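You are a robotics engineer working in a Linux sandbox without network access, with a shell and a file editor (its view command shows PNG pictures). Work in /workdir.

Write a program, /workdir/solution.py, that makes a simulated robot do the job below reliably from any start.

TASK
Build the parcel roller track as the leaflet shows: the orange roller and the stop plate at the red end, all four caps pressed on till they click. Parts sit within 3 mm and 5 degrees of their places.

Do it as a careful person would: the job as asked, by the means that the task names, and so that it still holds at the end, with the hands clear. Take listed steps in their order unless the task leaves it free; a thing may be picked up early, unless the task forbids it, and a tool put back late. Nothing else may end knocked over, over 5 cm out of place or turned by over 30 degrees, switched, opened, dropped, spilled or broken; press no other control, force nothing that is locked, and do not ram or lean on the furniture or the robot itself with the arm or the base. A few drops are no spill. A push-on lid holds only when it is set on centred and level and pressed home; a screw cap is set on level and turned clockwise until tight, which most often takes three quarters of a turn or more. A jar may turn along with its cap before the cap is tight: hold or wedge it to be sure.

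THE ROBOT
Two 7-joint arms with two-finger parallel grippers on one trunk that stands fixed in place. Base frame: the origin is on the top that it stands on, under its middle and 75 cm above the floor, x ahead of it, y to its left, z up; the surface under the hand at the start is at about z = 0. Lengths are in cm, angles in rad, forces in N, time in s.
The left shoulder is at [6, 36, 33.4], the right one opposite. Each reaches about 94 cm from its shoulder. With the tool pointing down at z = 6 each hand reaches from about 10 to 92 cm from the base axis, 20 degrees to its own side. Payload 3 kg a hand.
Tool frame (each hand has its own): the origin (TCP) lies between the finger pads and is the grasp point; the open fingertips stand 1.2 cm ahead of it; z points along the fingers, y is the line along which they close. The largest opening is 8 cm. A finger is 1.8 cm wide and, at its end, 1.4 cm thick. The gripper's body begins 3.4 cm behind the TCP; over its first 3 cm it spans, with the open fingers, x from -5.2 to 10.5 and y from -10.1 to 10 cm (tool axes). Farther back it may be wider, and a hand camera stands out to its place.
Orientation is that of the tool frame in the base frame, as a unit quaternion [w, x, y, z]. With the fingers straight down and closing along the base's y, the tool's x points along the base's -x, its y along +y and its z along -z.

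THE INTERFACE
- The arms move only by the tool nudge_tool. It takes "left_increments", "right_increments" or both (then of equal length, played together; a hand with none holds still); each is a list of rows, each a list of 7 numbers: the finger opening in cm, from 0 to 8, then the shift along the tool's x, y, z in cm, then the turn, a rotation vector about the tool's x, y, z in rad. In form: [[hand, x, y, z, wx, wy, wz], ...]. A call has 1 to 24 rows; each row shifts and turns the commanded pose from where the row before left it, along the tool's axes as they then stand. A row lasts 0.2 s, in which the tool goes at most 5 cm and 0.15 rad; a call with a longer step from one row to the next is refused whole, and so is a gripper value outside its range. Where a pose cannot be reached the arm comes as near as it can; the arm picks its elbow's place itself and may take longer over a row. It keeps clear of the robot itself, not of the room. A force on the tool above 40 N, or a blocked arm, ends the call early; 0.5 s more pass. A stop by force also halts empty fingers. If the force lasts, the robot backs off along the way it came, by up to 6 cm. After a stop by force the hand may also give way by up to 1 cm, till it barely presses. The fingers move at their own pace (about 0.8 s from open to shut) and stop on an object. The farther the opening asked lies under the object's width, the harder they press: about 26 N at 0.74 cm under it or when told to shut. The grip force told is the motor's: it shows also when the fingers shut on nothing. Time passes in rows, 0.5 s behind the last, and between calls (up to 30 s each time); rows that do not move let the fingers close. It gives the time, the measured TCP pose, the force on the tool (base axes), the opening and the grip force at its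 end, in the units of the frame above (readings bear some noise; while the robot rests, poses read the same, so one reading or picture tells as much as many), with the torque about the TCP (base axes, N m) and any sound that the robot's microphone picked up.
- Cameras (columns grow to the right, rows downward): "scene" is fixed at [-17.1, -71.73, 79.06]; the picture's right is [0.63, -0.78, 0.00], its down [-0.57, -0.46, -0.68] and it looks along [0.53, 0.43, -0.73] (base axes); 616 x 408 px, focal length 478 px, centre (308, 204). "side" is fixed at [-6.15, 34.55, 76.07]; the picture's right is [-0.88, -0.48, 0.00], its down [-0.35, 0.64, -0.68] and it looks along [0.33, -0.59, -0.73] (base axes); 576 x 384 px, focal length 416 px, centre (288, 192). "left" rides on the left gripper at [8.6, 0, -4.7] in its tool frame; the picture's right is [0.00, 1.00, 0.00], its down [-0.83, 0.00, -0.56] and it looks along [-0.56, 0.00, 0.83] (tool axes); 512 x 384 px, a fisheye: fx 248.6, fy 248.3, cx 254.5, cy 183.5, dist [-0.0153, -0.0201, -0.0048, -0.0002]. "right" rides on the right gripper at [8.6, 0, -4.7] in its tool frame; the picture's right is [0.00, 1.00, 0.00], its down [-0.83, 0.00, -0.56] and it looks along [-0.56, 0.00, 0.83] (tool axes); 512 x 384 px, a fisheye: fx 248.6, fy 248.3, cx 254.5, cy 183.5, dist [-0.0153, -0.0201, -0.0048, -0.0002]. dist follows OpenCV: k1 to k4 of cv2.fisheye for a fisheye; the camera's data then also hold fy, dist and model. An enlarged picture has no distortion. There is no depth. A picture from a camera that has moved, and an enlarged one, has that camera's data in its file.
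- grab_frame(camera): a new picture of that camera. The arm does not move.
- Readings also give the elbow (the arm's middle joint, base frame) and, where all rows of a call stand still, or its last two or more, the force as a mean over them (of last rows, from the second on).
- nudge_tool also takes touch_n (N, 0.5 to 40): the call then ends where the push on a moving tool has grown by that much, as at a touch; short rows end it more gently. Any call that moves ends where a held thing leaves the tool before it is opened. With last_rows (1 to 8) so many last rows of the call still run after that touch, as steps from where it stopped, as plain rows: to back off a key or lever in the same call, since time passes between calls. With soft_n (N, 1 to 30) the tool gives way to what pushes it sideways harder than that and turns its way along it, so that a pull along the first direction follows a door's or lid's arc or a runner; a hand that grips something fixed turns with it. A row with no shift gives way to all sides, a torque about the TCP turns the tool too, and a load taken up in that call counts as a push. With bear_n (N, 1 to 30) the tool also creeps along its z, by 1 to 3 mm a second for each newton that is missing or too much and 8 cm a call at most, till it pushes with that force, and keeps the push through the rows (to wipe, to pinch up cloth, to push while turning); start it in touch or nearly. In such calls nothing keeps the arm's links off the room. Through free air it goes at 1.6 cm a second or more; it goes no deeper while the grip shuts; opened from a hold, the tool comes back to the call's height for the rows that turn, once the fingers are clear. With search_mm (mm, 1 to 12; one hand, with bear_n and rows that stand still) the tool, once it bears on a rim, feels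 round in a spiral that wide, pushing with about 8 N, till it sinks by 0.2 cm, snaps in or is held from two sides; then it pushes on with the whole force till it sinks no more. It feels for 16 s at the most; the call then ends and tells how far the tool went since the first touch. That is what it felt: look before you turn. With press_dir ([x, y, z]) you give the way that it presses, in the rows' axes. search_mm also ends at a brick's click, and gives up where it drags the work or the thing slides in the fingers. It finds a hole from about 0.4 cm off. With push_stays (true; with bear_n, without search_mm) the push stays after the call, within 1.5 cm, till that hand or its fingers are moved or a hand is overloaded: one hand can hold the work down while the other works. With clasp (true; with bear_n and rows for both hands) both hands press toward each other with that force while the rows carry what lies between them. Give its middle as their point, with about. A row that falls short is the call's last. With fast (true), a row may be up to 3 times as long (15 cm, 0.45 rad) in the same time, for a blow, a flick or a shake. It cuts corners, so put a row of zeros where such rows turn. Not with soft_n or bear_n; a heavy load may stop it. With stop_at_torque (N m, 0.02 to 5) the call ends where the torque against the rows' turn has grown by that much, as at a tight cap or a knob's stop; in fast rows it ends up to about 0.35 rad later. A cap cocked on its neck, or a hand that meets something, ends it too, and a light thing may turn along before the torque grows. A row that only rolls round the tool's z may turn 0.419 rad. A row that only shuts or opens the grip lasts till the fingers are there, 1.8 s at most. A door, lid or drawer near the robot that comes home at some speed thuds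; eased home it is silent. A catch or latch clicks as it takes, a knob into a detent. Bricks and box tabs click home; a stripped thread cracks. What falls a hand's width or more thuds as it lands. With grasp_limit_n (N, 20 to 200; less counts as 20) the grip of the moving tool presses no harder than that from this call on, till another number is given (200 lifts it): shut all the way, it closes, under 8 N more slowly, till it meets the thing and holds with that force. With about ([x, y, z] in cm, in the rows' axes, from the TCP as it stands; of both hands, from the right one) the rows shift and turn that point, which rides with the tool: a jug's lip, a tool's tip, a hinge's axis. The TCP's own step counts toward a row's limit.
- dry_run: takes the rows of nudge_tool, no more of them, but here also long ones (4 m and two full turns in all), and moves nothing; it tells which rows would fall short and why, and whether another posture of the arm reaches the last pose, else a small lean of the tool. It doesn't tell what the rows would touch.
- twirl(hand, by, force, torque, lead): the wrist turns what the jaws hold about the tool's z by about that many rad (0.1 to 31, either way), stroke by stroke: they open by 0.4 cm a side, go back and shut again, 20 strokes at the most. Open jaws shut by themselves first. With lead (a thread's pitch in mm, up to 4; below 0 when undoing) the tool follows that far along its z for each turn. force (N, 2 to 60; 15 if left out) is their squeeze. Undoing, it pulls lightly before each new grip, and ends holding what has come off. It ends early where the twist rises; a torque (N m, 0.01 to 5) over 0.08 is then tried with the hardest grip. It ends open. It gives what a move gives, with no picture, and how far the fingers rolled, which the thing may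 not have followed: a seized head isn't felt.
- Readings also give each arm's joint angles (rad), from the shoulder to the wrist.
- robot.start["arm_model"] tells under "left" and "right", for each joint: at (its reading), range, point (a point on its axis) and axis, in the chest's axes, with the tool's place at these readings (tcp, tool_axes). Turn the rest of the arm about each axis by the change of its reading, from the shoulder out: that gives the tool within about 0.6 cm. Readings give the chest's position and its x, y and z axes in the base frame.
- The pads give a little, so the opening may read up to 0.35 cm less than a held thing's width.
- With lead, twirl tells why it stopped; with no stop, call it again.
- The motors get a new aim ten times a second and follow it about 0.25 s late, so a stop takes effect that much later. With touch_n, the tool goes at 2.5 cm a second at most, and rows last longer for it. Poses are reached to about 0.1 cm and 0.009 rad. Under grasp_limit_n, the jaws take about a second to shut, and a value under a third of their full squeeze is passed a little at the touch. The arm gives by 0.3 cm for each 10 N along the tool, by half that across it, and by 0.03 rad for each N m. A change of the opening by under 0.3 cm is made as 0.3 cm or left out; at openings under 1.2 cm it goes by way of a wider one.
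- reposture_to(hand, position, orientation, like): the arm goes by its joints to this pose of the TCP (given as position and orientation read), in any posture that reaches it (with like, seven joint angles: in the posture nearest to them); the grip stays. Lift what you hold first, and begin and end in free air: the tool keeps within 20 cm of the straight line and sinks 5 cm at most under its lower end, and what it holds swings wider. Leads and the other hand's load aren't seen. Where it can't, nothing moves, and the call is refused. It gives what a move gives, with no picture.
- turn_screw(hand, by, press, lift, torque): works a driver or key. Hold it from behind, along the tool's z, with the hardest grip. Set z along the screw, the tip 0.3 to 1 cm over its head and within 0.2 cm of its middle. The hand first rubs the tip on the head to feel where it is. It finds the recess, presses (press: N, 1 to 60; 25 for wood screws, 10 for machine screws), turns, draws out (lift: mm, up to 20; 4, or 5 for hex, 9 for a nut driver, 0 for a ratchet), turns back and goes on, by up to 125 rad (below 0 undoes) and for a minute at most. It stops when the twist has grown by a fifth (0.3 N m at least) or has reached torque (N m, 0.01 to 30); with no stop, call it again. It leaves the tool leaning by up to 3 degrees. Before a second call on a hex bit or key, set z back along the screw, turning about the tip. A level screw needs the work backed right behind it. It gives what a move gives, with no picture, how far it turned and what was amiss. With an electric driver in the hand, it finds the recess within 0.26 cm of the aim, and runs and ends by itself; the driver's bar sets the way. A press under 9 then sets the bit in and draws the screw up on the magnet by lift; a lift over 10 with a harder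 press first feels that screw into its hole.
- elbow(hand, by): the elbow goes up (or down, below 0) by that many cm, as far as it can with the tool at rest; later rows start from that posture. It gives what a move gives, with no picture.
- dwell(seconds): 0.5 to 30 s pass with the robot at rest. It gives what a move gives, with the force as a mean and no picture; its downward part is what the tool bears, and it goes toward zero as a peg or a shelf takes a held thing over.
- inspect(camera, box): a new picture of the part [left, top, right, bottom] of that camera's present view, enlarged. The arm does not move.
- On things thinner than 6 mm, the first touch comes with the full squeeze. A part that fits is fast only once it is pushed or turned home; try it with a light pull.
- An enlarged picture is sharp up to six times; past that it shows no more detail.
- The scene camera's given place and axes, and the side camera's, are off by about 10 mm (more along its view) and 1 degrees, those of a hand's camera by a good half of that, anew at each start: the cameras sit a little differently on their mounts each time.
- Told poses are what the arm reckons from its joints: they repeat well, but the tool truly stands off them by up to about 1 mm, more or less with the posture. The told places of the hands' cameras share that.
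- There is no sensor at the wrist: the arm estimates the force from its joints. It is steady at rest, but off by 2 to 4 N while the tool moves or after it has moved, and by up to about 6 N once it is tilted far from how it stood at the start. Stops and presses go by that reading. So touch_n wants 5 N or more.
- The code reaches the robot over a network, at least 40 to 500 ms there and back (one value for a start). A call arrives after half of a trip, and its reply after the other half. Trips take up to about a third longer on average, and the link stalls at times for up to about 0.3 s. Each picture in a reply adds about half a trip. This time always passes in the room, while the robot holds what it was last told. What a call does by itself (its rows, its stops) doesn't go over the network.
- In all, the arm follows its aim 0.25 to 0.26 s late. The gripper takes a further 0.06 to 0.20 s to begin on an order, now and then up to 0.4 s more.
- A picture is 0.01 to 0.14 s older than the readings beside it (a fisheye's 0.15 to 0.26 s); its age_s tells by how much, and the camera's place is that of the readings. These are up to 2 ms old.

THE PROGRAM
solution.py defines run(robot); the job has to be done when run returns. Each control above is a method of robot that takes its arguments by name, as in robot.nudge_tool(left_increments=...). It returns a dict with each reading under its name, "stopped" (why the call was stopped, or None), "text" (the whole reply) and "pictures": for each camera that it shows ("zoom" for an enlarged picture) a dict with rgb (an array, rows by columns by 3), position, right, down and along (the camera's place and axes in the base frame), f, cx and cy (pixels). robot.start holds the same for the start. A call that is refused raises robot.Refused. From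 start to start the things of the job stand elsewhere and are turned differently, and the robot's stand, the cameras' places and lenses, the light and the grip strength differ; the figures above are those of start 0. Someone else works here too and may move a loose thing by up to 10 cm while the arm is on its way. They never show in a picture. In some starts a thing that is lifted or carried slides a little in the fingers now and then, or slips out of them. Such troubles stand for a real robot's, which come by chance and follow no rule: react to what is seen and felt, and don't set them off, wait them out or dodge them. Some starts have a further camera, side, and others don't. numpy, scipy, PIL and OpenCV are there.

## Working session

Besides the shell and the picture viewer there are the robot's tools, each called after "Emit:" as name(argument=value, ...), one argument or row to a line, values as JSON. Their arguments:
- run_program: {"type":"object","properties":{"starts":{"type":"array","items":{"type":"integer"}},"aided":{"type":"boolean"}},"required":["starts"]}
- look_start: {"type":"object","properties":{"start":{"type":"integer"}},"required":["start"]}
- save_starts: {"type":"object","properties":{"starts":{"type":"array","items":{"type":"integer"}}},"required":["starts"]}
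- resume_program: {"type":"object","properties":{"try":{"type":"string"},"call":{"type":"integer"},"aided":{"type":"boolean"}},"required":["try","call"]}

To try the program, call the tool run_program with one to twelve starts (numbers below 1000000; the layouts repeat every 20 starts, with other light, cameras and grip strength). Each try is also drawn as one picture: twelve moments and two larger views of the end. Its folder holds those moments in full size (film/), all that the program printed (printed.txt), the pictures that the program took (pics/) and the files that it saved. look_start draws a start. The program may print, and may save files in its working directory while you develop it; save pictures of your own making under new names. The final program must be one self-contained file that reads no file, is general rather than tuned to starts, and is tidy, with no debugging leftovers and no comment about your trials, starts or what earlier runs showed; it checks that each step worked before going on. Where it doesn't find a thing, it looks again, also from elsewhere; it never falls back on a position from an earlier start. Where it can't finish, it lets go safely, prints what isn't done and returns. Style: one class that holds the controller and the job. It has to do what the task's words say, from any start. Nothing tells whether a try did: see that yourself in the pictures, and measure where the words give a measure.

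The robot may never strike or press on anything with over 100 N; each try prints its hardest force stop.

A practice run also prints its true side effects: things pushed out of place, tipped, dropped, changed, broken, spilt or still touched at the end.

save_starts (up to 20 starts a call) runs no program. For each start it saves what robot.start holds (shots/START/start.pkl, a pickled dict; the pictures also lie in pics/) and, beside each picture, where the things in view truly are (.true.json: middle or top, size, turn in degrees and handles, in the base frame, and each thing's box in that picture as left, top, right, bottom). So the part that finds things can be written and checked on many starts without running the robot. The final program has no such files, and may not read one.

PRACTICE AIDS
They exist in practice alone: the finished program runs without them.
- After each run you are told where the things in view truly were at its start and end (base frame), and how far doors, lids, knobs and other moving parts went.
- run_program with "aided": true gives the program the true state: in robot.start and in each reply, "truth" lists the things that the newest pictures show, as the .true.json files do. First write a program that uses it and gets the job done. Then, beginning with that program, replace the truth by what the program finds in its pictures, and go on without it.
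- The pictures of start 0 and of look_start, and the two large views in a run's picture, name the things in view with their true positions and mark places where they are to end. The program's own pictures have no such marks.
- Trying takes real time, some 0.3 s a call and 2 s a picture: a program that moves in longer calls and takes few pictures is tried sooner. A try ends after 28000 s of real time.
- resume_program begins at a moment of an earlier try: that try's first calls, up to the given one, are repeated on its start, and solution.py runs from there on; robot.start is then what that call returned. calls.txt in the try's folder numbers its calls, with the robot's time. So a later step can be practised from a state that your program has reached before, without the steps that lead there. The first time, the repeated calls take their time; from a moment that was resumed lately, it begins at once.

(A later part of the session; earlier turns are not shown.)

```bash
cd /workdir && wc -l src/*.py && cat src/a_geo.py
```

```text
  303 src/a_geo.py
  226 src/b_vis.py
  146 src/c_find.py
  490 src/d_job.py
   68 src/z_dev.py
 1233 total
"""Builds the parcel roller track with the right arm and its hand camera.

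Every part has a small model made of convex pieces. A part is found by its colour and then
located by fitting the model's edges to the pictures. The same models serve to choose grips
and paths that keep the hand clear. Lengths are in cm and poses are 4 x 4 matrices.
"""
from functools import lru_cache
from itertools import combinations, product
from types import SimpleNamespace as Record

import cv2
import numpy as np
from scipy.optimize import least_squares
from scipy.spatial import ConvexHull
from scipy.spatial.transform import Rotation


# ---------------------------------------------------------------------------------- poses

def motion(step):
    """The pose for a shift and a rotation vector, given as six numbers."""
    pose = np.eye(4)
    pose[:3, 3] = step[:3]
    pose[:3, :3] = Rotation.from_rotvec(step[3:6]).as_matrix()
    return pose


def step_of(pose):
    return np.r_[pose[:3, 3], Rotation.from_matrix(pose[:3, :3]).as_rotvec()]


def shift(x=0.0, y=0.0, z=0.0):
    pose = np.eye(4)
    pose[:3, 3] = x, y, z
    return pose


def turn(axis, degrees):
    return motion(np.r_[0, 0, 0, np.eye(3)["xyz".index(axis)] * np.radians(degrees)])


def inverse(pose):
    return np.linalg.inv(pose)


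def apply(pose, points):
    return np.asarray(points, float) @ pose[:3, :3].T + pose[:3, 3]


def place_of(pose):
    return pose[:3, 3].copy()


def heading(pose):
    """The direction of a pose's x axis seen from above, in degrees."""
    return np.degrees(np.arctan2(pose[1, 0], pose[0, 0]))


def gap(first, second):
    """The distance and the angle (rad) between two poses."""
    step = step_of(inverse(first) @ second)
    return np.linalg.norm(step[:3]), np.linalg.norm(step[3:])


def blend(first, second, share):
    """The pose that lies a share of the straight way from one pose to another."""
    return first @ motion(step_of(inverse(first) @ second) * share)


def raised(pose, height):
    return shift(z=height) @ pose


def hand_pose(point, yaw=0.0, pitch=0.0, roll=0.0):
    """A tool pose; with no angles the fingers point down and close along y."""
    return shift(*point) @ turn("z", yaw) @ turn("y", pitch) @ turn("x", roll) @ turn("y", 180)


def hand_angles(pose):
    """Yaw, pitch and roll of a tool pose; the yaw runs through the range of the wrist."""
    angles = Rotation.from_matrix((pose @ turn("y", 180))[:3, :3]).as_euler("ZYX", degrees=True)
    return np.r_[(angles[0] + 135) % 360 - 135, angles[1:]]


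# --------------------------------------------------------------------------------- shapes

def piece(corners, colour=None):
    """A convex piece: its corners and the planes of its faces."""
    corners = np.array(corners, float)
    planes = ConvexHull(corners).equations
    _, distinct = np.unique(np.round(planes, 4) + 0.0, axis=0, return_index=True)
    return Record(corners=corners, planes=planes[distinct], colour=colour)


def box(xs, ys, zs, colour=None):
    return piece(list(product(xs, ys, zs)), colour)


def circle(radius, sides=24):
    angles = 2 * np.pi * (np.arange(sides) + 0.5) / sides
    radius = radius * (1 + np.pi ** 2 / (3 * sides ** 2))
    return np.c_[radius * np.cos(angles), radius * np.sin(angles)]


def post(x, y, rings, colour=None, sides=24):
    """An upright round piece through rings of (height, radius)."""
    return piece([(x + a, y + b, z) for z, r in rings for a, b in circle(r, sides)], colour)


def rod(xs, radius, colour=None, sides=24):
    return piece([(x, a, b) for x in xs for a, b in circle(radius, sides)], colour)


def depth_in(solid, points):
    """How far points lie outside a piece; below zero inside."""
    return (points @ solid.planes[:, :3].T + solid.planes[:, 3]).max(axis=1)


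def along(start, end, spacing):
    count = int(np.ceil(np.linalg.norm(end - start) / spacing))
    points = start + ((np.arange(count) + 0.5) / count)[:, None] * (end - start)
    return points, (end - start) / np.linalg.norm(end - start)


def make_shape(pieces, marks=(), spacing=0.2):
    """Samples the outer edges of the pieces and of the marks (outline, normal, colour)."""
    rows = []
    for solid in pieces:
        on_face = np.abs(solid.planes[:, :3] @ solid.corners.T + solid.planes[:, 3:]) < 1e-4
        for a, b in combinations(range(len(on_face)), 2):
            ends = solid.corners[on_face[a] & on_face[b]]
            if len(ends) != 2:
                continue
            points, tangent = along(ends[0], ends[1], spacing)
            one, two = solid.planes[a, :3], solid.planes[b, :3]
            for other in pieces:
                for lift in (0.02 * one - 0.01 * two, 0.02 * two - 0.01 * one):
                    if other is not solid:
                        points = points[depth_in(other, points + lift) > 0]
            rows += [(p, tangent, one, two, one + two, one @ two < 0.87, solid.colour or "")
                     for p in points]
    for outline, normal, colour in marks:
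        outline = np.array(outline, float)
        for start, end in zip(outline, np.roll(outline, -1, axis=0)):
            points, tangent = along(start, end, spacing)
            outward = np.cross(tangent, normal)
            rows += [(p, tangent, normal, normal, outward, True, colour) for p in points]
    names = "points", "tangents", "one", "two", "outward", "sharp", "colours"
    corners = np.vstack([solid.corners for solid in pieces])
    low, high = corners.min(axis=0), corners.max(axis=0)
    shape = Record(pieces=pieces, bounds=box(*zip(low, high)), middle=(low + high) / 2,
                   radius=np.linalg.norm(high - low) / 2,
                   **{name: np.array(column) for name, column in zip(names, zip(*rows))})
    sparse = np.unique(np.round(shape.points / 0.4), axis=0, return_index=True)[1]
    shape.probes = np.vstack([corners, shape.points[sparse]])
    return shape


RAIL_GAP = 5.85         # from the middle of the bed to each row of pins
PIN_REACH = 13.4        # from the middle of a rail to each hole
PIN_TOP = 6.2           # above the bed
BED_THICKNESS = 0.8
SLOTS = (-11.6, -8.6, -4.3, 0.0, 4.3, 8.6, 11.6)
UP = np.array([0.0, 0.0, 1.0])


def holes(z):
    """The two holes of a rail or bar, as marks on its face at that height."""
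    side = np.sign(z)
    return [([(x + a, side * b, z) for a, b in circle(0.41, 16)], side * UP, "")
            for x in (-PIN_REACH, PIN_REACH)]


def bed_shape():
    """The origin is the middle of the top, and x points to the red end."""
    pieces = [box((-15.5, 15.5), (-7.56, 7.56), (-BED_THICKNESS, 0), "grey")]
    for x, y in product((-PIN_REACH, PIN_REACH), (-RAIL_GAP, RAIL_GAP)):
        pieces.append(post(x, y, [(0, 0.3), (PIN_TOP - 0.4, 0.3), (PIN_TOP, 0.15)], sides=16))
    arrow = [(6.09, 0), (2.39, 2.05), (2.39, 0.585), (-6, 0.585), (-6, -0.585), (2.39, -0.585),
             (2.39, -2.05)]
    patch = [(12.22, -4.61), (15.03, -4.61), (15.03, 4.61), (12.22, 4.61)]
    return make_shape(pieces, [([(x, y, 0) for x, y in arrow], UP, "grey"),
                               ([(x, y, 0) for x, y in patch], UP, "red")])


def rail_shape():
    pieces = [box((-14.3, 14.3), (-0.7, 0.7), (-1.4, 0.2), "metal")]
    walls = [-14.3] + [slot + side for slot in SLOTS for side in (-0.38, 0.38)] + [14.3]
    for a, b in zip(walls[::2], walls[1::2]):
        top = (a + 0.11 * (a > -14), b - 0.11 * (b < 14))
        outline = [(a, 0.2), (b, 0.2), (top[0], 1.4), (top[1], 1.4)]
        outline += [(x, 1.12) for x in (a, b) if abs(x) < 14]
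        pieces.append(piece([(x, y, z) for x, z in outline for y in (-0.7, 0.7)], "metal"))
    return make_shape(pieces, holes(1.4) + holes(-1.4))


def bar_shape():
    return make_shape([box((-14.3, 14.3), (-0.7, 0.7), (-1.1, 1.1), "yellow")],
                      holes(1.1) + holes(-1.1))


def roller_shape(colour):
    return make_shape([rod((-5, 5), 1.25, colour), rod((-6.4, 6.4), 0.3, sides=12)])


def plate_shape():
    return make_shape([box((-5, 5), (-0.3, 0.3), (-3.1, 3.1), "red"),
                       box((-6.4, 6.4), (-0.3, 0.3), (-1.4, -0.44), "red")])


def ramp_shape():
    """The low side is at -y."""
    outline = [(-2.1, -1.55), (2.1, -1.55), (2.1, 1.55), (0.6, 1.55), (-2.1, -0.15)]
    return make_shape([piece([(x, y, z) for x in (-5, 5) for y, z in outline], "green"),
                       box((-6.4, 6.4), (0.8, 1.4), (0.17, 1.11), "green")])


def cap_shape():
    return make_shape([post(0, 0, [(-0.85, 1.0), (0.63, 1.0), (0.85, 0.35)], "black")])


def leaflet_shape():
    """A card that leans back toward +y from its foot along the x axis."""
    outline = [(0, 0), (0.5, 0), (14.6, 26.5), (15.1, 26.5)]
    return make_shape([piece([(x, y, z) for x in (-21, 21) for y, z in outline], "grey")],
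                      spacing=0.5)


@lru_cache(maxsize=None)
def finger_shape(opening):
    """Both fingers, in the tool frame."""
    pieces, inner = [], opening / 2
    root = (0.1, -0.6), (1.5, -0.6), (2.6, -2.4), (2.6, -3.4), (0.1, -3.4)
    for side in (-1, 1):
        pieces.append(box((-0.9, 0.9), (side * inner, side * (inner + 1.4)), (-0.6, 1.2)))
        pieces.append(piece([(x, side * (inner + y), z) for x in (-1.05, 1.05) for y, z in root]))
    return make_shape(pieces, spacing=0.4)


PALM = make_shape([piece([(x * w, y, z) for x in (-1, 1) for y in (-10.1, 10.1)
                          for w, z in ((1.9, -3.4), (2.4, -7), (3.2, -10))]),
                   box((-5.2, -2), (-1.4, 1.4), (-10, -4.7))], spacing=0.8)
WRIST = make_shape([box((2, 10.5), (-1.8, 1.8), (-9, -3.4)),
                    post(0, 0, [(-10, 4.5), (-13, 6), (-17, 5), (-28, 5)], sides=12)], spacing=1.5)


def thing(shape, pose, **more):
    return Record(shape=shape, pose=pose, **more)


def crosses(solid, starts, rays, grow):
    outside = starts @ solid.planes[:, :3].T + solid.planes[:, 3] - grow
    rate = rays @ solid.planes[:, :3].T + 1e-9
    share = -outside / rate
    return np.where(rate < 0, share, 0).max(axis=1) < np.where(rate > 0, share, 1).min(axis=1)


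def hidden(eye, points, things, grow):
    """Which points lie behind the things, each grown by a margin."""
    result = np.zeros(len(points), bool)
    for item in things:
        back = inverse(item.pose)
        starts = apply(back, points)
        rays = apply(back, eye) - starts
        near = np.flatnonzero(crosses(item.shape.bounds, starts, rays, grow))
        for solid in item.shape.pieces if len(near) else ():
            result[near] |= crosses(solid, starts[near], rays[near], grow)
    return result


def gripper(hand, opening):
    return [thing(finger_shape(round(opening, 1)), hand), thing(PALM, hand)]


def whole_hand(hand, opening):
    return gripper(hand, opening) + [thing(WRIST, hand)]


def clearance(first, second, enough):
    """The distance between two things, or `enough` if it is more than that."""
    apart = np.linalg.norm(apply(first.pose, first.shape.middle) - apply(second.pose, second.shape.middle))
    least = enough
    if apart < first.shape.radius + second.shape.radius + enough:
        for a, b in ((first, second), (second, first)):
            points = apply(inverse(b.pose) @ a.pose, a.shape.probes)
            points = points[depth_in(b.shape.bounds, points) < least]
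            if len(points):
                least = min(least, *(depth_in(solid, points).min() for solid in b.shape.pieces))
    return least


BLOCKED = 100.0


def crowding(movers, obstacles, wanted=1.0, least=0.08):
    """A cost for coming near things; BLOCKED or more if they would touch."""
    cost = 0.0
    for mover, obstacle in product(movers, obstacles):
        room = clearance(mover, obstacle, wanted)
        if room < least:
            return BLOCKED
        cost += 2 * (1 - room / wanted) ** 2
    return cost
```

```bash
cd /workdir && cat src/d_job.py
```

```text
# -------------------------------------------------------------------------------- the job

WIDE = (96, 0, 416, 320)            # parts of the hand camera's view to enlarge
AHEAD = (96, 0, 416, 230)
CAMERA_AT = (8.6, 0, -4.7)          # in the tool frame
SURVEY_POSES = [hand_pose((36, y, 26), 0, 34) for y in (-24, 4, -52)]
# Yaw, pitch and roll of the hand, and the camera's place measured from the bed's middle.
CALIBRATION_VIEWS = [(0, 34, 0, (3.4, 0, 25.6)), (0, 45, 18, (3.4, -3, 22.6)),
                     (30, 20, -20, (0.4, 9, 26.6)), (95, 34, 0, (2.4, 2, 25.6)),
                     (100, 58, 0, (0.4, 10, 22.6)), (70, 30, 22, (8.4, 0, 24.6))]
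WALL_AT = 64.0
BOARD_TOP = 0.6
JAW_ROOM = 1.1                      # opening beyond a part's width when taking it
LET_GO = 0.5                        # and when letting go of it


class TrackBuilder:
    """Moves the robot, keeps track of where everything is, and does the leaflet's steps."""

    def __init__(self, robot):
        self.robot = robot
        self.reading = robot.start
        self.jaws = 8.0
        self.sounds = []
        self.mount, self.white = np.eye(4), None
        self.shoulder = np.add(robot.start["chest position"], robot.start["arm_model"]["right"]["point"][1])
        self.bed = self.leaflet = self.floor = None
        self.parts, self.steps = [], []
        self.held = self.grip = None
        column = [(0, 7.5), (40, 7.5)]
        self.room = [thing(make_shape([solid], spacing=3), np.eye(4)) for solid in (
            post(self.shoulder[0] - 1, self.shoulder[1], column, sides=12),
            post(self.shoulder[0] - 1, -self.shoulder[1], column, sides=12),
            post(0, 0, [(0, 5.5), (40, 5.5)], sides=12),
            box((WALL_AT, WALL_AT + 20), (-100, 100), (0, 80)))]

    # ---- the arm

    def pose_of(self, side):
        pose = shift(*self.reading[side + "_position"])
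        pose[:3, :3] = Rotation.from_quat(np.roll(self.reading[side + "_orientation"], -1)).as_matrix()
        return pose

    @property
    def hand(self):
        return self.pose_of("right")

    @property
    def opening(self):
        return self.reading["right_opening"]

    def take_reading(self, reply):
        self.reading = reply
        for line in reply["text"].splitlines():
            if line.startswith("heard"):
                self.sounds += [word for word in ("snap", "click", "pop") if word in line]
        if self.held is not None:
            self.held.pose = self.hand @ self.grip

    def nudge(self, steps, side="right", **options):
        """Plays the steps; tells whether all of them ran."""
        rows = [[float(self.jaws if side == "right" else 8), *map(float, step)] for step in steps]
        for first in range(0, len(rows), 24):
            self.take_reading(self.robot.nudge_tool(**{side + "_increments": rows[first:first + 24]}, **options))
            if self.reading["stopped"] or "out of reach" in self.reading["text"]:
                return False
        return True

    def move(self, *legs, side="right", **options):
        """Goes along straight legs, each a pose and a pace in cm per row, and comes to rest."""
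        steps, start = [], self.pose_of(side)
        for goal, pace in legs:
            distance, angle = gap(start, goal)
            count = int(np.ceil(max(distance / pace, angle / min(0.13, 0.05 * pace), 1)))
            poses = [blend(start, goal, k / count) for k in range(count + 1)]
            steps += [step_of(inverse(a) @ b) for a, b in zip(poses, poses[1:])]
            start = goal
        return self.nudge(steps + [np.zeros(6)], side, **options)

    def set_jaws(self, opening):
        self.jaws = min(8.0, max(0.0, opening))
        self.nudge([np.zeros(6)])

    def in_reach(self, poses):
        poses = [self.hand, *poses]
        rows = [[float(self.jaws), *map(float, step_of(inverse(a) @ b))] for a, b in zip(poses, poses[1:])]
        try:
            return "every row is in reach" in self.robot.dry_run(right_increments=rows)["text"]
        except self.robot.Refused:
            return False

    def strain(self, hand):
        """A cost for poses that fold the arm up tightly or twist its wrist far."""
        axis = hand[:3, 2]
        to_wrist = place_of(hand) - 21 * axis - self.shoulder
        lengthwise = to_wrist @ axis
        sideways = np.linalg.norm(to_wrist - lengthwise * axis)
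        margin = np.hypot(sideways - 8.8, lengthwise) - 21.3
        yaw = hand_angles(hand)[0]
        return 0.25 * max(0.0, 1 - margin) ** 2 + (max(0.0, abs(yaw - 45) - 50) / 50) ** 2

    def obstacles(self, without=None):
        known = [self.bed, self.leaflet, self.floor, *self.parts, *self.room]
        return [item for item in known if item is not None and item is not without]

    def routes(self, start, goal, load=None, grip=None):
        """Ways from one pose to another over the top of the track, the best first."""
        def movers(hand):
            carried = [thing(load.shape, hand @ grip)] if load is not None else []
            return whole_hand(hand, self.jaws if load is None else 2.0) + carried

        def aloft(hand):
            lowest = min(apply(item.pose, item.shape.probes)[:, 2].min() for item in movers(hand))
            return raised(hand, max(0.0, BOARD_TOP + 8.8 - lowest))

        obstacles = self.obstacles(load)
        first, last = aloft(start), aloft(goal)
        found = []
        for out, up in ((0, 0), (4, 0), (8, 0), (-5, 0), (0, 6), (5, 6), (-5, 8)):
            way = [first]
            for share in (0.25, 0.5, 0.75):
                point = place_of(first) * (1 - share) + place_of(last) * share + (out, 0, up)
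                angles = hand_angles(first) * (1 - share) + hand_angles(last) * share
                way.append(aloft(hand_pose(point, *angles)))
            way.append(last)
            checks = [blend(a, b, share) for a, b in zip(way, way[1:]) for share in (0.5, 1)][:-1]
            cost = 0.15 * (abs(out) + up) + max(self.strain(hand) for hand in checks)
            if found and cost > min(known for known, _ in found) + 1:
                continue
            cost += max(crowding(movers(hand), obstacles, 1.2, 0.3) for hand in checks)
            if cost < BLOCKED:
                found.append((cost, way + [goal]))
        return [way for _, way in sorted(found, key=lambda pair: pair[0])]

    def travel(self, goal):
        """Goes to a pose in free air."""
        for way in self.routes(self.hand, goal, self.held, self.grip)[:3]:
            if self.in_reach(way):
                pace = 4.0 if self.held is None else 3.0
                legs = [(way[0], 2.0)] + [(pose, pace) for pose in way[1:-1]] + [(goal, 2.0)]
                if not self.move(*legs):
                    raise RuntimeError("the arm was stopped on its way")
                return
        raise RuntimeError("there is no free way")

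    # ---- the eyes

    def look(self, window=None):
        if window is None:
            picture = self.robot.grab_frame(camera="right")["pictures"]["right"]
        else:
            picture = self.robot.inspect(camera="right", box=list(window))["pictures"]["zoom"]
        view = make_view(picture, self.hand, self.opening, self.mount, self.white)
        self.white = view.white
        return view

    def visible_things(self, *without):
        known = [self.bed, self.leaflet, *self.parts]
        return [item for item in known if item is not None and not any(item is w for w in without)]

    def find_bed(self):
        """Finds the bed and its red end, and calibrates the hand camera on it."""
        for pose in SURVEY_POSES:
            self.travel(pose)
            view = self.look()
            guesses = [place @ flip @ shift(z=BED_THICKNESS / 2) for flip in END_FOR_END
                       for place in block_places([view], BED.colour, BED.block, BOARD_TOP, [], 2)]
            fits = [fit([view], [thing(BED.shape, guess)], [], (0.8, 0.8, 0.5, 0.015, 0.015, 0.04))
                    for guess in guesses]
            fits = [found for found in fits if found.support > 0.7]
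            if fits:
                break
        else:
            raise RuntimeError("the bed was not found")
        rough = max(fits, key=lambda found: len(found.matches.points)).pose
        bed = shift(*rough[:2, 3], BOARD_TOP + BED_THICKNESS) @ turn("z", heading(rough))
        views = []
        for yaw, pitch, roll, camera in CALIBRATION_VIEWS:
            goal = hand_pose(place_of(bed) + camera, yaw, pitch, roll) @ inverse(shift(*CAMERA_AT))
            if self.in_reach([goal]) and self.move((goal, 4.0)):
                views.append(self.look((96, 24, 416, 344)))
        for spread in ((1, 1, 0.6, 0.015, 0.015, 0.03), (0.1, 0.1, 0.1, 0.003, 0.003, 0.003)):
            fits = [(v, fit([v], [thing(BED.shape, bed)], [], spread)) for v in views]
            fits = [(v, found.matches) for v, found in fits if found.support > 0.6]
            if len(fits) < 4:
                raise RuntimeError("the hand camera could not be calibrated")
            self.mount, bed = calibrate(*zip(*fits), bed)
            for view in views:
                view.pose = view.told @ self.mount
        self.bed = thing(BED.shape, bed)
        self.floor = thing(make_shape([box((-90, 90), (-60, 60), (-9, -BED_THICKNESS))], spacing=20), bed)
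        self.steps = steps_of_leaflet(np.sign(apply(inverse(bed), self.shoulder)[1]))
        return views

    def find_leaflet(self, views):
        for place in block_places(views, LEAFLET.colour, LEAFLET.block, 0.0, [self.bed], 2):
            foot = place @ turn("z", 180 * (place[:2, 1] @ place[:2, 3] < 0)) @ shift(y=-2.5)
            found = fit(best_views(views, place_of(foot), 4), [thing(LEAFLET.shape, foot)],
                        [self.bed], (0.8, 0.8, 0.1, 0.01, 0.01, 0.04))
            if found.support > 0.7:
                self.leaflet = thing(LEAFLET.shape, found.pose)
                return

    def loose(self, part_kind):
        placed = [step.part for step in self.steps]
        return [part for part in self.parts
                if part.kind is part_kind and part is not self.held and not any(part is p for p in placed)]

    def missing(self, part_kind):
        return sum(step.kind is part_kind for step in self.steps) - sum(p.kind is part_kind for p in self.parts)

    def find_parts(self, views, part_kind):
        """Adds the parts of one kind that are not known yet."""
        wanted = self.missing(part_kind)
        if wanted == 0:
            return
        others = self.visible_things()
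        floor = self.bed.pose[2, 3] - BED_THICKNESS + 0.1
        fits = []
        for place in block_places(views, part_kind.colour, part_kind.block, floor, others, wanted + 2):
            near = best_views(views, place_of(place), 4)
            spread = 0.4, 0.4, 0.25, 0.003, 0.003, 0.04
            ways = END_FOR_END if part_kind is RAMP else SAME
            fits.append(max((fit(near, [thing(part_kind.shape, place @ way)], others, spread)
                             for way in ways), key=lambda found: found.support))
        for found in sorted(fits, key=lambda found: -found.support):
            part = thing(part_kind.shape, found.pose, kind=part_kind)
            if found.support > 0.6 and self.missing(part_kind) and \
                    all(clearance(part, other, 0) > -0.3 for other in self.visible_things()):
                self.parts.append(part)

    def survey(self, views=()):
        """Looks over the board and finds all loose parts anew."""
        views = list(views)
        for pose in sorted(SURVEY_POSES, key=lambda pose: gap(pose, self.hand)[0]):
            self.travel(pose)
            views.append(self.look())
        self.parts = [step.part for step in self.steps if step.part is not None]
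        self.find_leaflet(views)
        for part_kind in (PLATE, RAMP, BAR, RAIL, BLUE_ROLLER, ORANGE_ROLLER, CAP):
            self.find_parts(views, part_kind)

    def locate_track(self, view):
        """Corrects the pose of the bed, with all that is built on it."""
        track = [self.bed] + [step.part for step in self.steps if step.part is not None]
        for wide in (1, 5):
            spread = 0.1 * wide, 0.1 * wide, 0.06, 0.002, 0.002, 0.005 * wide
            found = fit([view], track, self.visible_things(*track), spread)
            if found.support > 0.55:
                for item in track:
                    item.pose = found.move @ item.pose
                return
        raise RuntimeError("the track is not where it was")

    def locate_held(self, view, guesses=()):
        """Corrects how the held part lies in the fingers."""
        if self.opening < 0.3:
            raise RuntimeError("the part slipped out of the fingers")
        others = self.visible_things(self.held)
        pads = self.hand @ shift(z=PAD_MIDDLE)
        lean = 0.08 if self.held.kind is RAMP else 0.015
        for wide in (1, 3):
            spread = 0.25 * wide, 0.06 * wide, 0.25 * wide, lean * wide, 0.05 * wide, 0.015
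            found = max((fit([view], [thing(self.held.shape, self.hand @ grip)], others, spread, pads)
                         for grip in (self.grip, *guesses)), key=lambda f: f.support)
            if found.support > 0.65:
                self.held.pose = found.pose
                self.grip = inverse(self.hand) @ found.pose
                return
        raise RuntimeError("the part is not seen in the fingers")

    # ---- choosing a grip

    def release_height(self, hand, width, without):
        """How far over a pose the opening fingers must stay to keep clear of the track."""
        for height in np.arange(0, 2.7, 0.1):
            if crowding(whole_hand(raised(hand, height), width + LET_GO), self.obstacles(without)) < BLOCKED:
                return height
        return np.inf

    def plans(self, parts, goal):
        """Ways to take one of the parts and put it at the goal, the best first."""
        part_kind = parts[0].kind
        options = []
        for grip in part_kind.grips:
            puts = [goal @ twin for twin in part_kind.twins]
            put_costs = [self.strain(put @ grip.hold) + self.strain(raised(put, part_kind.entry) @ grip.hold)
                         + 2 * (1 - put[2, 2]) for put in puts]
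            for part, twin in product(parts, part_kind.twins):
                take = part.pose @ twin @ grip.take
                cost = grip.cost + self.strain(take) + 2 * (1 - twin[2, 2])
                options += [(cost + more, part, twin, grip, put, take) for put, more in zip(puts, put_costs)]
        options.sort(key=lambda option: option[0])
        taking, putting, found = {}, {}, []
        for cost, part, twin, grip, put, take in options:
            if cost > min([plan.cost + 1 for plan in found] + [25]):
                break
            key = id(part), id(twin), id(grip)
            if key not in taking:
                taking[key] = crowding(whole_hand(take, grip.width + JAW_ROOM), self.obstacles())
            if taking[key] >= BLOCKED:
                continue
            if id(put) not in putting:
                hand = raised(put @ grip.hold, 2.4 if part_kind is RAMP else 0)
                putting[id(put)] = crowding(whole_hand(hand, grip.width + LET_GO), self.obstacles(part))
            cost += taking[key] + putting[id(put)]
            if cost < BLOCKED:
                found.append(Record(cost=cost, part=part, twin=twin, grip=grip, put=put))
        return sorted(found, key=lambda plan: plan.cost)

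    def workable_plan(self, parts, goal):
        for plan in self.plans(parts, goal)[:8]:
            take = plan.part.pose @ plan.twin @ plan.grip.take
            put = plan.put @ plan.grip.hold
            there = self.routes(self.hand, raised(take, 6))
            on = self.routes(take, raised(put, plan.part.kind.entry + 1.3), plan.part,
                             inverse(plan.twin @ plan.grip.hold))
            if there and on and self.in_reach([*there[0], take, *on[0], put]):
                return plan
        return None

    # ---- handling a part

    def pick(self, plan):
        """Takes the part after a last look at it; tells whether the plan still held."""
        part = plan.part
        self.jaws = plan.grip.width + JAW_ROOM
        self.travel(raised(part.pose @ plan.twin @ plan.grip.take, 6))
        view = self.look(AHEAD if part.kind in (RAIL, BAR) else WIDE)
        found = fit([view], [part], self.visible_things(part), (0.3, 0.3, 0.06, 0.003, 0.003, 0.02))
        if found.support < 0.6:
            raise RuntimeError("the part is no longer where it was")
        moved = gap(part.pose, found.pose)[0] > 0.6
        part.pose = found.pose
        if moved:
            return False
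        take = part.pose @ plan.twin @ plan.grip.take
        self.move((raised(take, 3.5), 1.5))
        if not self.move((raised(take, 1), 0.5), (take, 0.3), touch_n=8):
            raise RuntimeError("the hand met something on its way down")
        self.set_jaws(0)
        if abs(self.opening - plan.grip.width) > (0.7 if part.kind is RAMP else 0.35):
            raise RuntimeError("the fingers did not close on the part")
        part.pose = part.pose @ plan.twin
        self.grip = inverse(self.hand) @ part.pose
        self.grip[1, 3] = inverse(plan.grip.take)[1, 3]
        self.held = part
        if not self.move((raised(self.hand, 2.5), 0.6)):
            raise RuntimeError("the part could not be lifted")
        return True

    def goal_pose(self, seat):
        return self.bed.pose @ seat

    def align(self, seat, height, guesses=()):
        """Brings the held part exactly over its seat, looking after each correction."""
        part = self.held
        exact = 0.06 if part.kind in (RAIL, BAR, CAP) else 0.08
        for _ in range(5):
            view = self.look(AHEAD if part.kind in (RAIL, BAR) else WIDE)
            self.locate_held(view, guesses)
            self.locate_track(view)
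            guesses = ()
            goal = self.bed.pose @ shift(z=height) @ seat
            off = misfit(part.kind, part.pose, goal)
            if max(off[:2]) < exact and off[2] < 0.25:
                return
            if not self.move((goal @ inverse(self.grip), 0.5)):
                raise RuntimeError("the part could not be brought over its seat")

    def height_over(self, seat):
        return (inverse(self.bed.pose) @ self.held.pose)[2, 3] - seat[2, 3]

    def lower(self, seat, *legs, touch=8):
        """Lowers the held part toward its seat; each leg is a height over it and a pace."""
        return self.move(*[(self.bed.pose @ shift(z=height) @ seat @ inverse(self.grip), pace)
                           for height, pace in legs], touch_n=touch)

    def insert(self, seat):
        """Lowers the aligned part into its seat; tells whether it got there."""
        part = self.held
        entry = part.kind.entry
        if part.kind in (RAIL, BAR):
            free = self.lower(seat, (entry - 0.9, 0.2))
            self.locate_held(self.look(AHEAD))
            off = misfit(part.kind, part.pose, self.bed.pose @ shift(z=entry - 0.9) @ seat)
            if not free or off[2] > 0.5:
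                return False
            self.lower(seat, (0.5, 0.4), (-0.15, 0.15), touch=9)
            return self.height_over(seat) < 0.35
        hand = self.bed.pose @ seat @ inverse(self.grip)
        stop = self.release_height(hand, self.opening, part)
        if stop > 2.6:
            return False
        self.lower(seat, (max(stop, 0.5), 0.3), (stop or -0.15, 0.15))
        return self.height_over(seat) < stop + 0.35

    def press_home(self, seat):
        """Sets the held cap on its pin and presses till it clicks."""
        self.sounds.clear()
        self.lower(seat, (0, 0.2), touch=6)
        for force in (14, 22, 30):
            if self.clicked():
                break
            down = self.hand[:3, :3].T @ -self.bed.pose[:3, 2]
            self.nudge([np.zeros(6)] * 4, bear_n=force, search_mm=3, press_dir=list(map(float, down)))
            if self.height_over(seat) > 0.7:
                break
        return self.clicked()

    def clicked(self):
        return bool(self.sounds) and self.sounds[-1] != "pop"

    def let_go(self):
        self.held = None
        self.set_jaws(self.opening + LET_GO)
        self.move((raised(self.hand, 2.5), 0.8), (raised(self.hand, 5), 2.0))

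    def seated(self, part, seat):
        """Looks whether a part sits in its seat."""
        view = self.look(AHEAD if part.kind in (RAIL, BAR) else WIDE)
        part.pose = goal = self.bed.pose @ seat
        found = fit([view], [part], self.visible_things(part), (0.15, 0.15, 0.15, 0.01, 0.01, 0.01))
        part.pose = found.pose
        return found.support > 0.55 and misfit(part.kind, found.pose, goal).max() < 0.3

    def place(self, plan, step):
        """Carries the held part to its seat and leaves it there."""
        part = self.held
        seat = inverse(self.bed.pose) @ plan.put
        if part.kind is BAR:        # a little outward, to pass the stop plate
            seat = shift(y=0.05 * np.sign(seat[1, 3])) @ seat
        guesses = [self.grip]
        self.grip = inverse(plan.grip.hold)
        self.travel(raised(plan.put @ plan.grip.hold, part.kind.entry + 1.3))
        for _ in range(4):
            self.align(seat, part.kind.entry + 0.4, guesses)
            if self.press_home(seat) if part.kind is CAP else self.insert(seat):
                break
            guesses = ()
            self.move((raised(self.hand, part.kind.entry + 1.3 - self.height_over(seat)), 0.5))
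        else:
            raise RuntimeError("the part does not go into its seat")
        self.let_go()
        if not self.seated(part, seat) or (part.kind is CAP and not self.clicked()):
            raise RuntimeError("the part is not in its seat")
        step.part = part

    def do_step(self, step):
        for _ in range(4):
            parts = self.loose(step.kind)
            if not parts:
                self.survey()
                continue
            plan = self.workable_plan(parts, self.bed.pose @ step.seat)
            if plan is None:
                raise RuntimeError("no way to take the part")
            try:
                if self.pick(plan):
                    self.place(plan, step)
                    return
            except RuntimeError as trouble:
                print(f"{step.kind.name}: {trouble}")
                if self.held is not None or "seat" in str(trouble):
                    raise
                self.set_jaws(plan.grip.width + JAW_ROOM)
                self.survey()
        raise RuntimeError("the part was not found")

    def park_left_arm(self):
        self.move((hand_pose((33, -30, 32), 0, 20), 4.0))
        self.move((hand_pose((40, 20, 35)), 4.0), (hand_pose((25, 60, 35), 45), 4.0), side="left")

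    def build(self):
        try:
            self.park_left_arm()
            self.survey(self.find_bed())
            for step in self.steps:
                self.do_step(step)
            self.jaws = 8.0
            self.travel(SURVEY_POSES[0])
            print("The track is built.")
        except RuntimeError as trouble:
            print("Not done:", trouble, [step.kind.name for step in self.steps if step.part is None])


def run(robot):
    TrackBuilder(robot).build()
```

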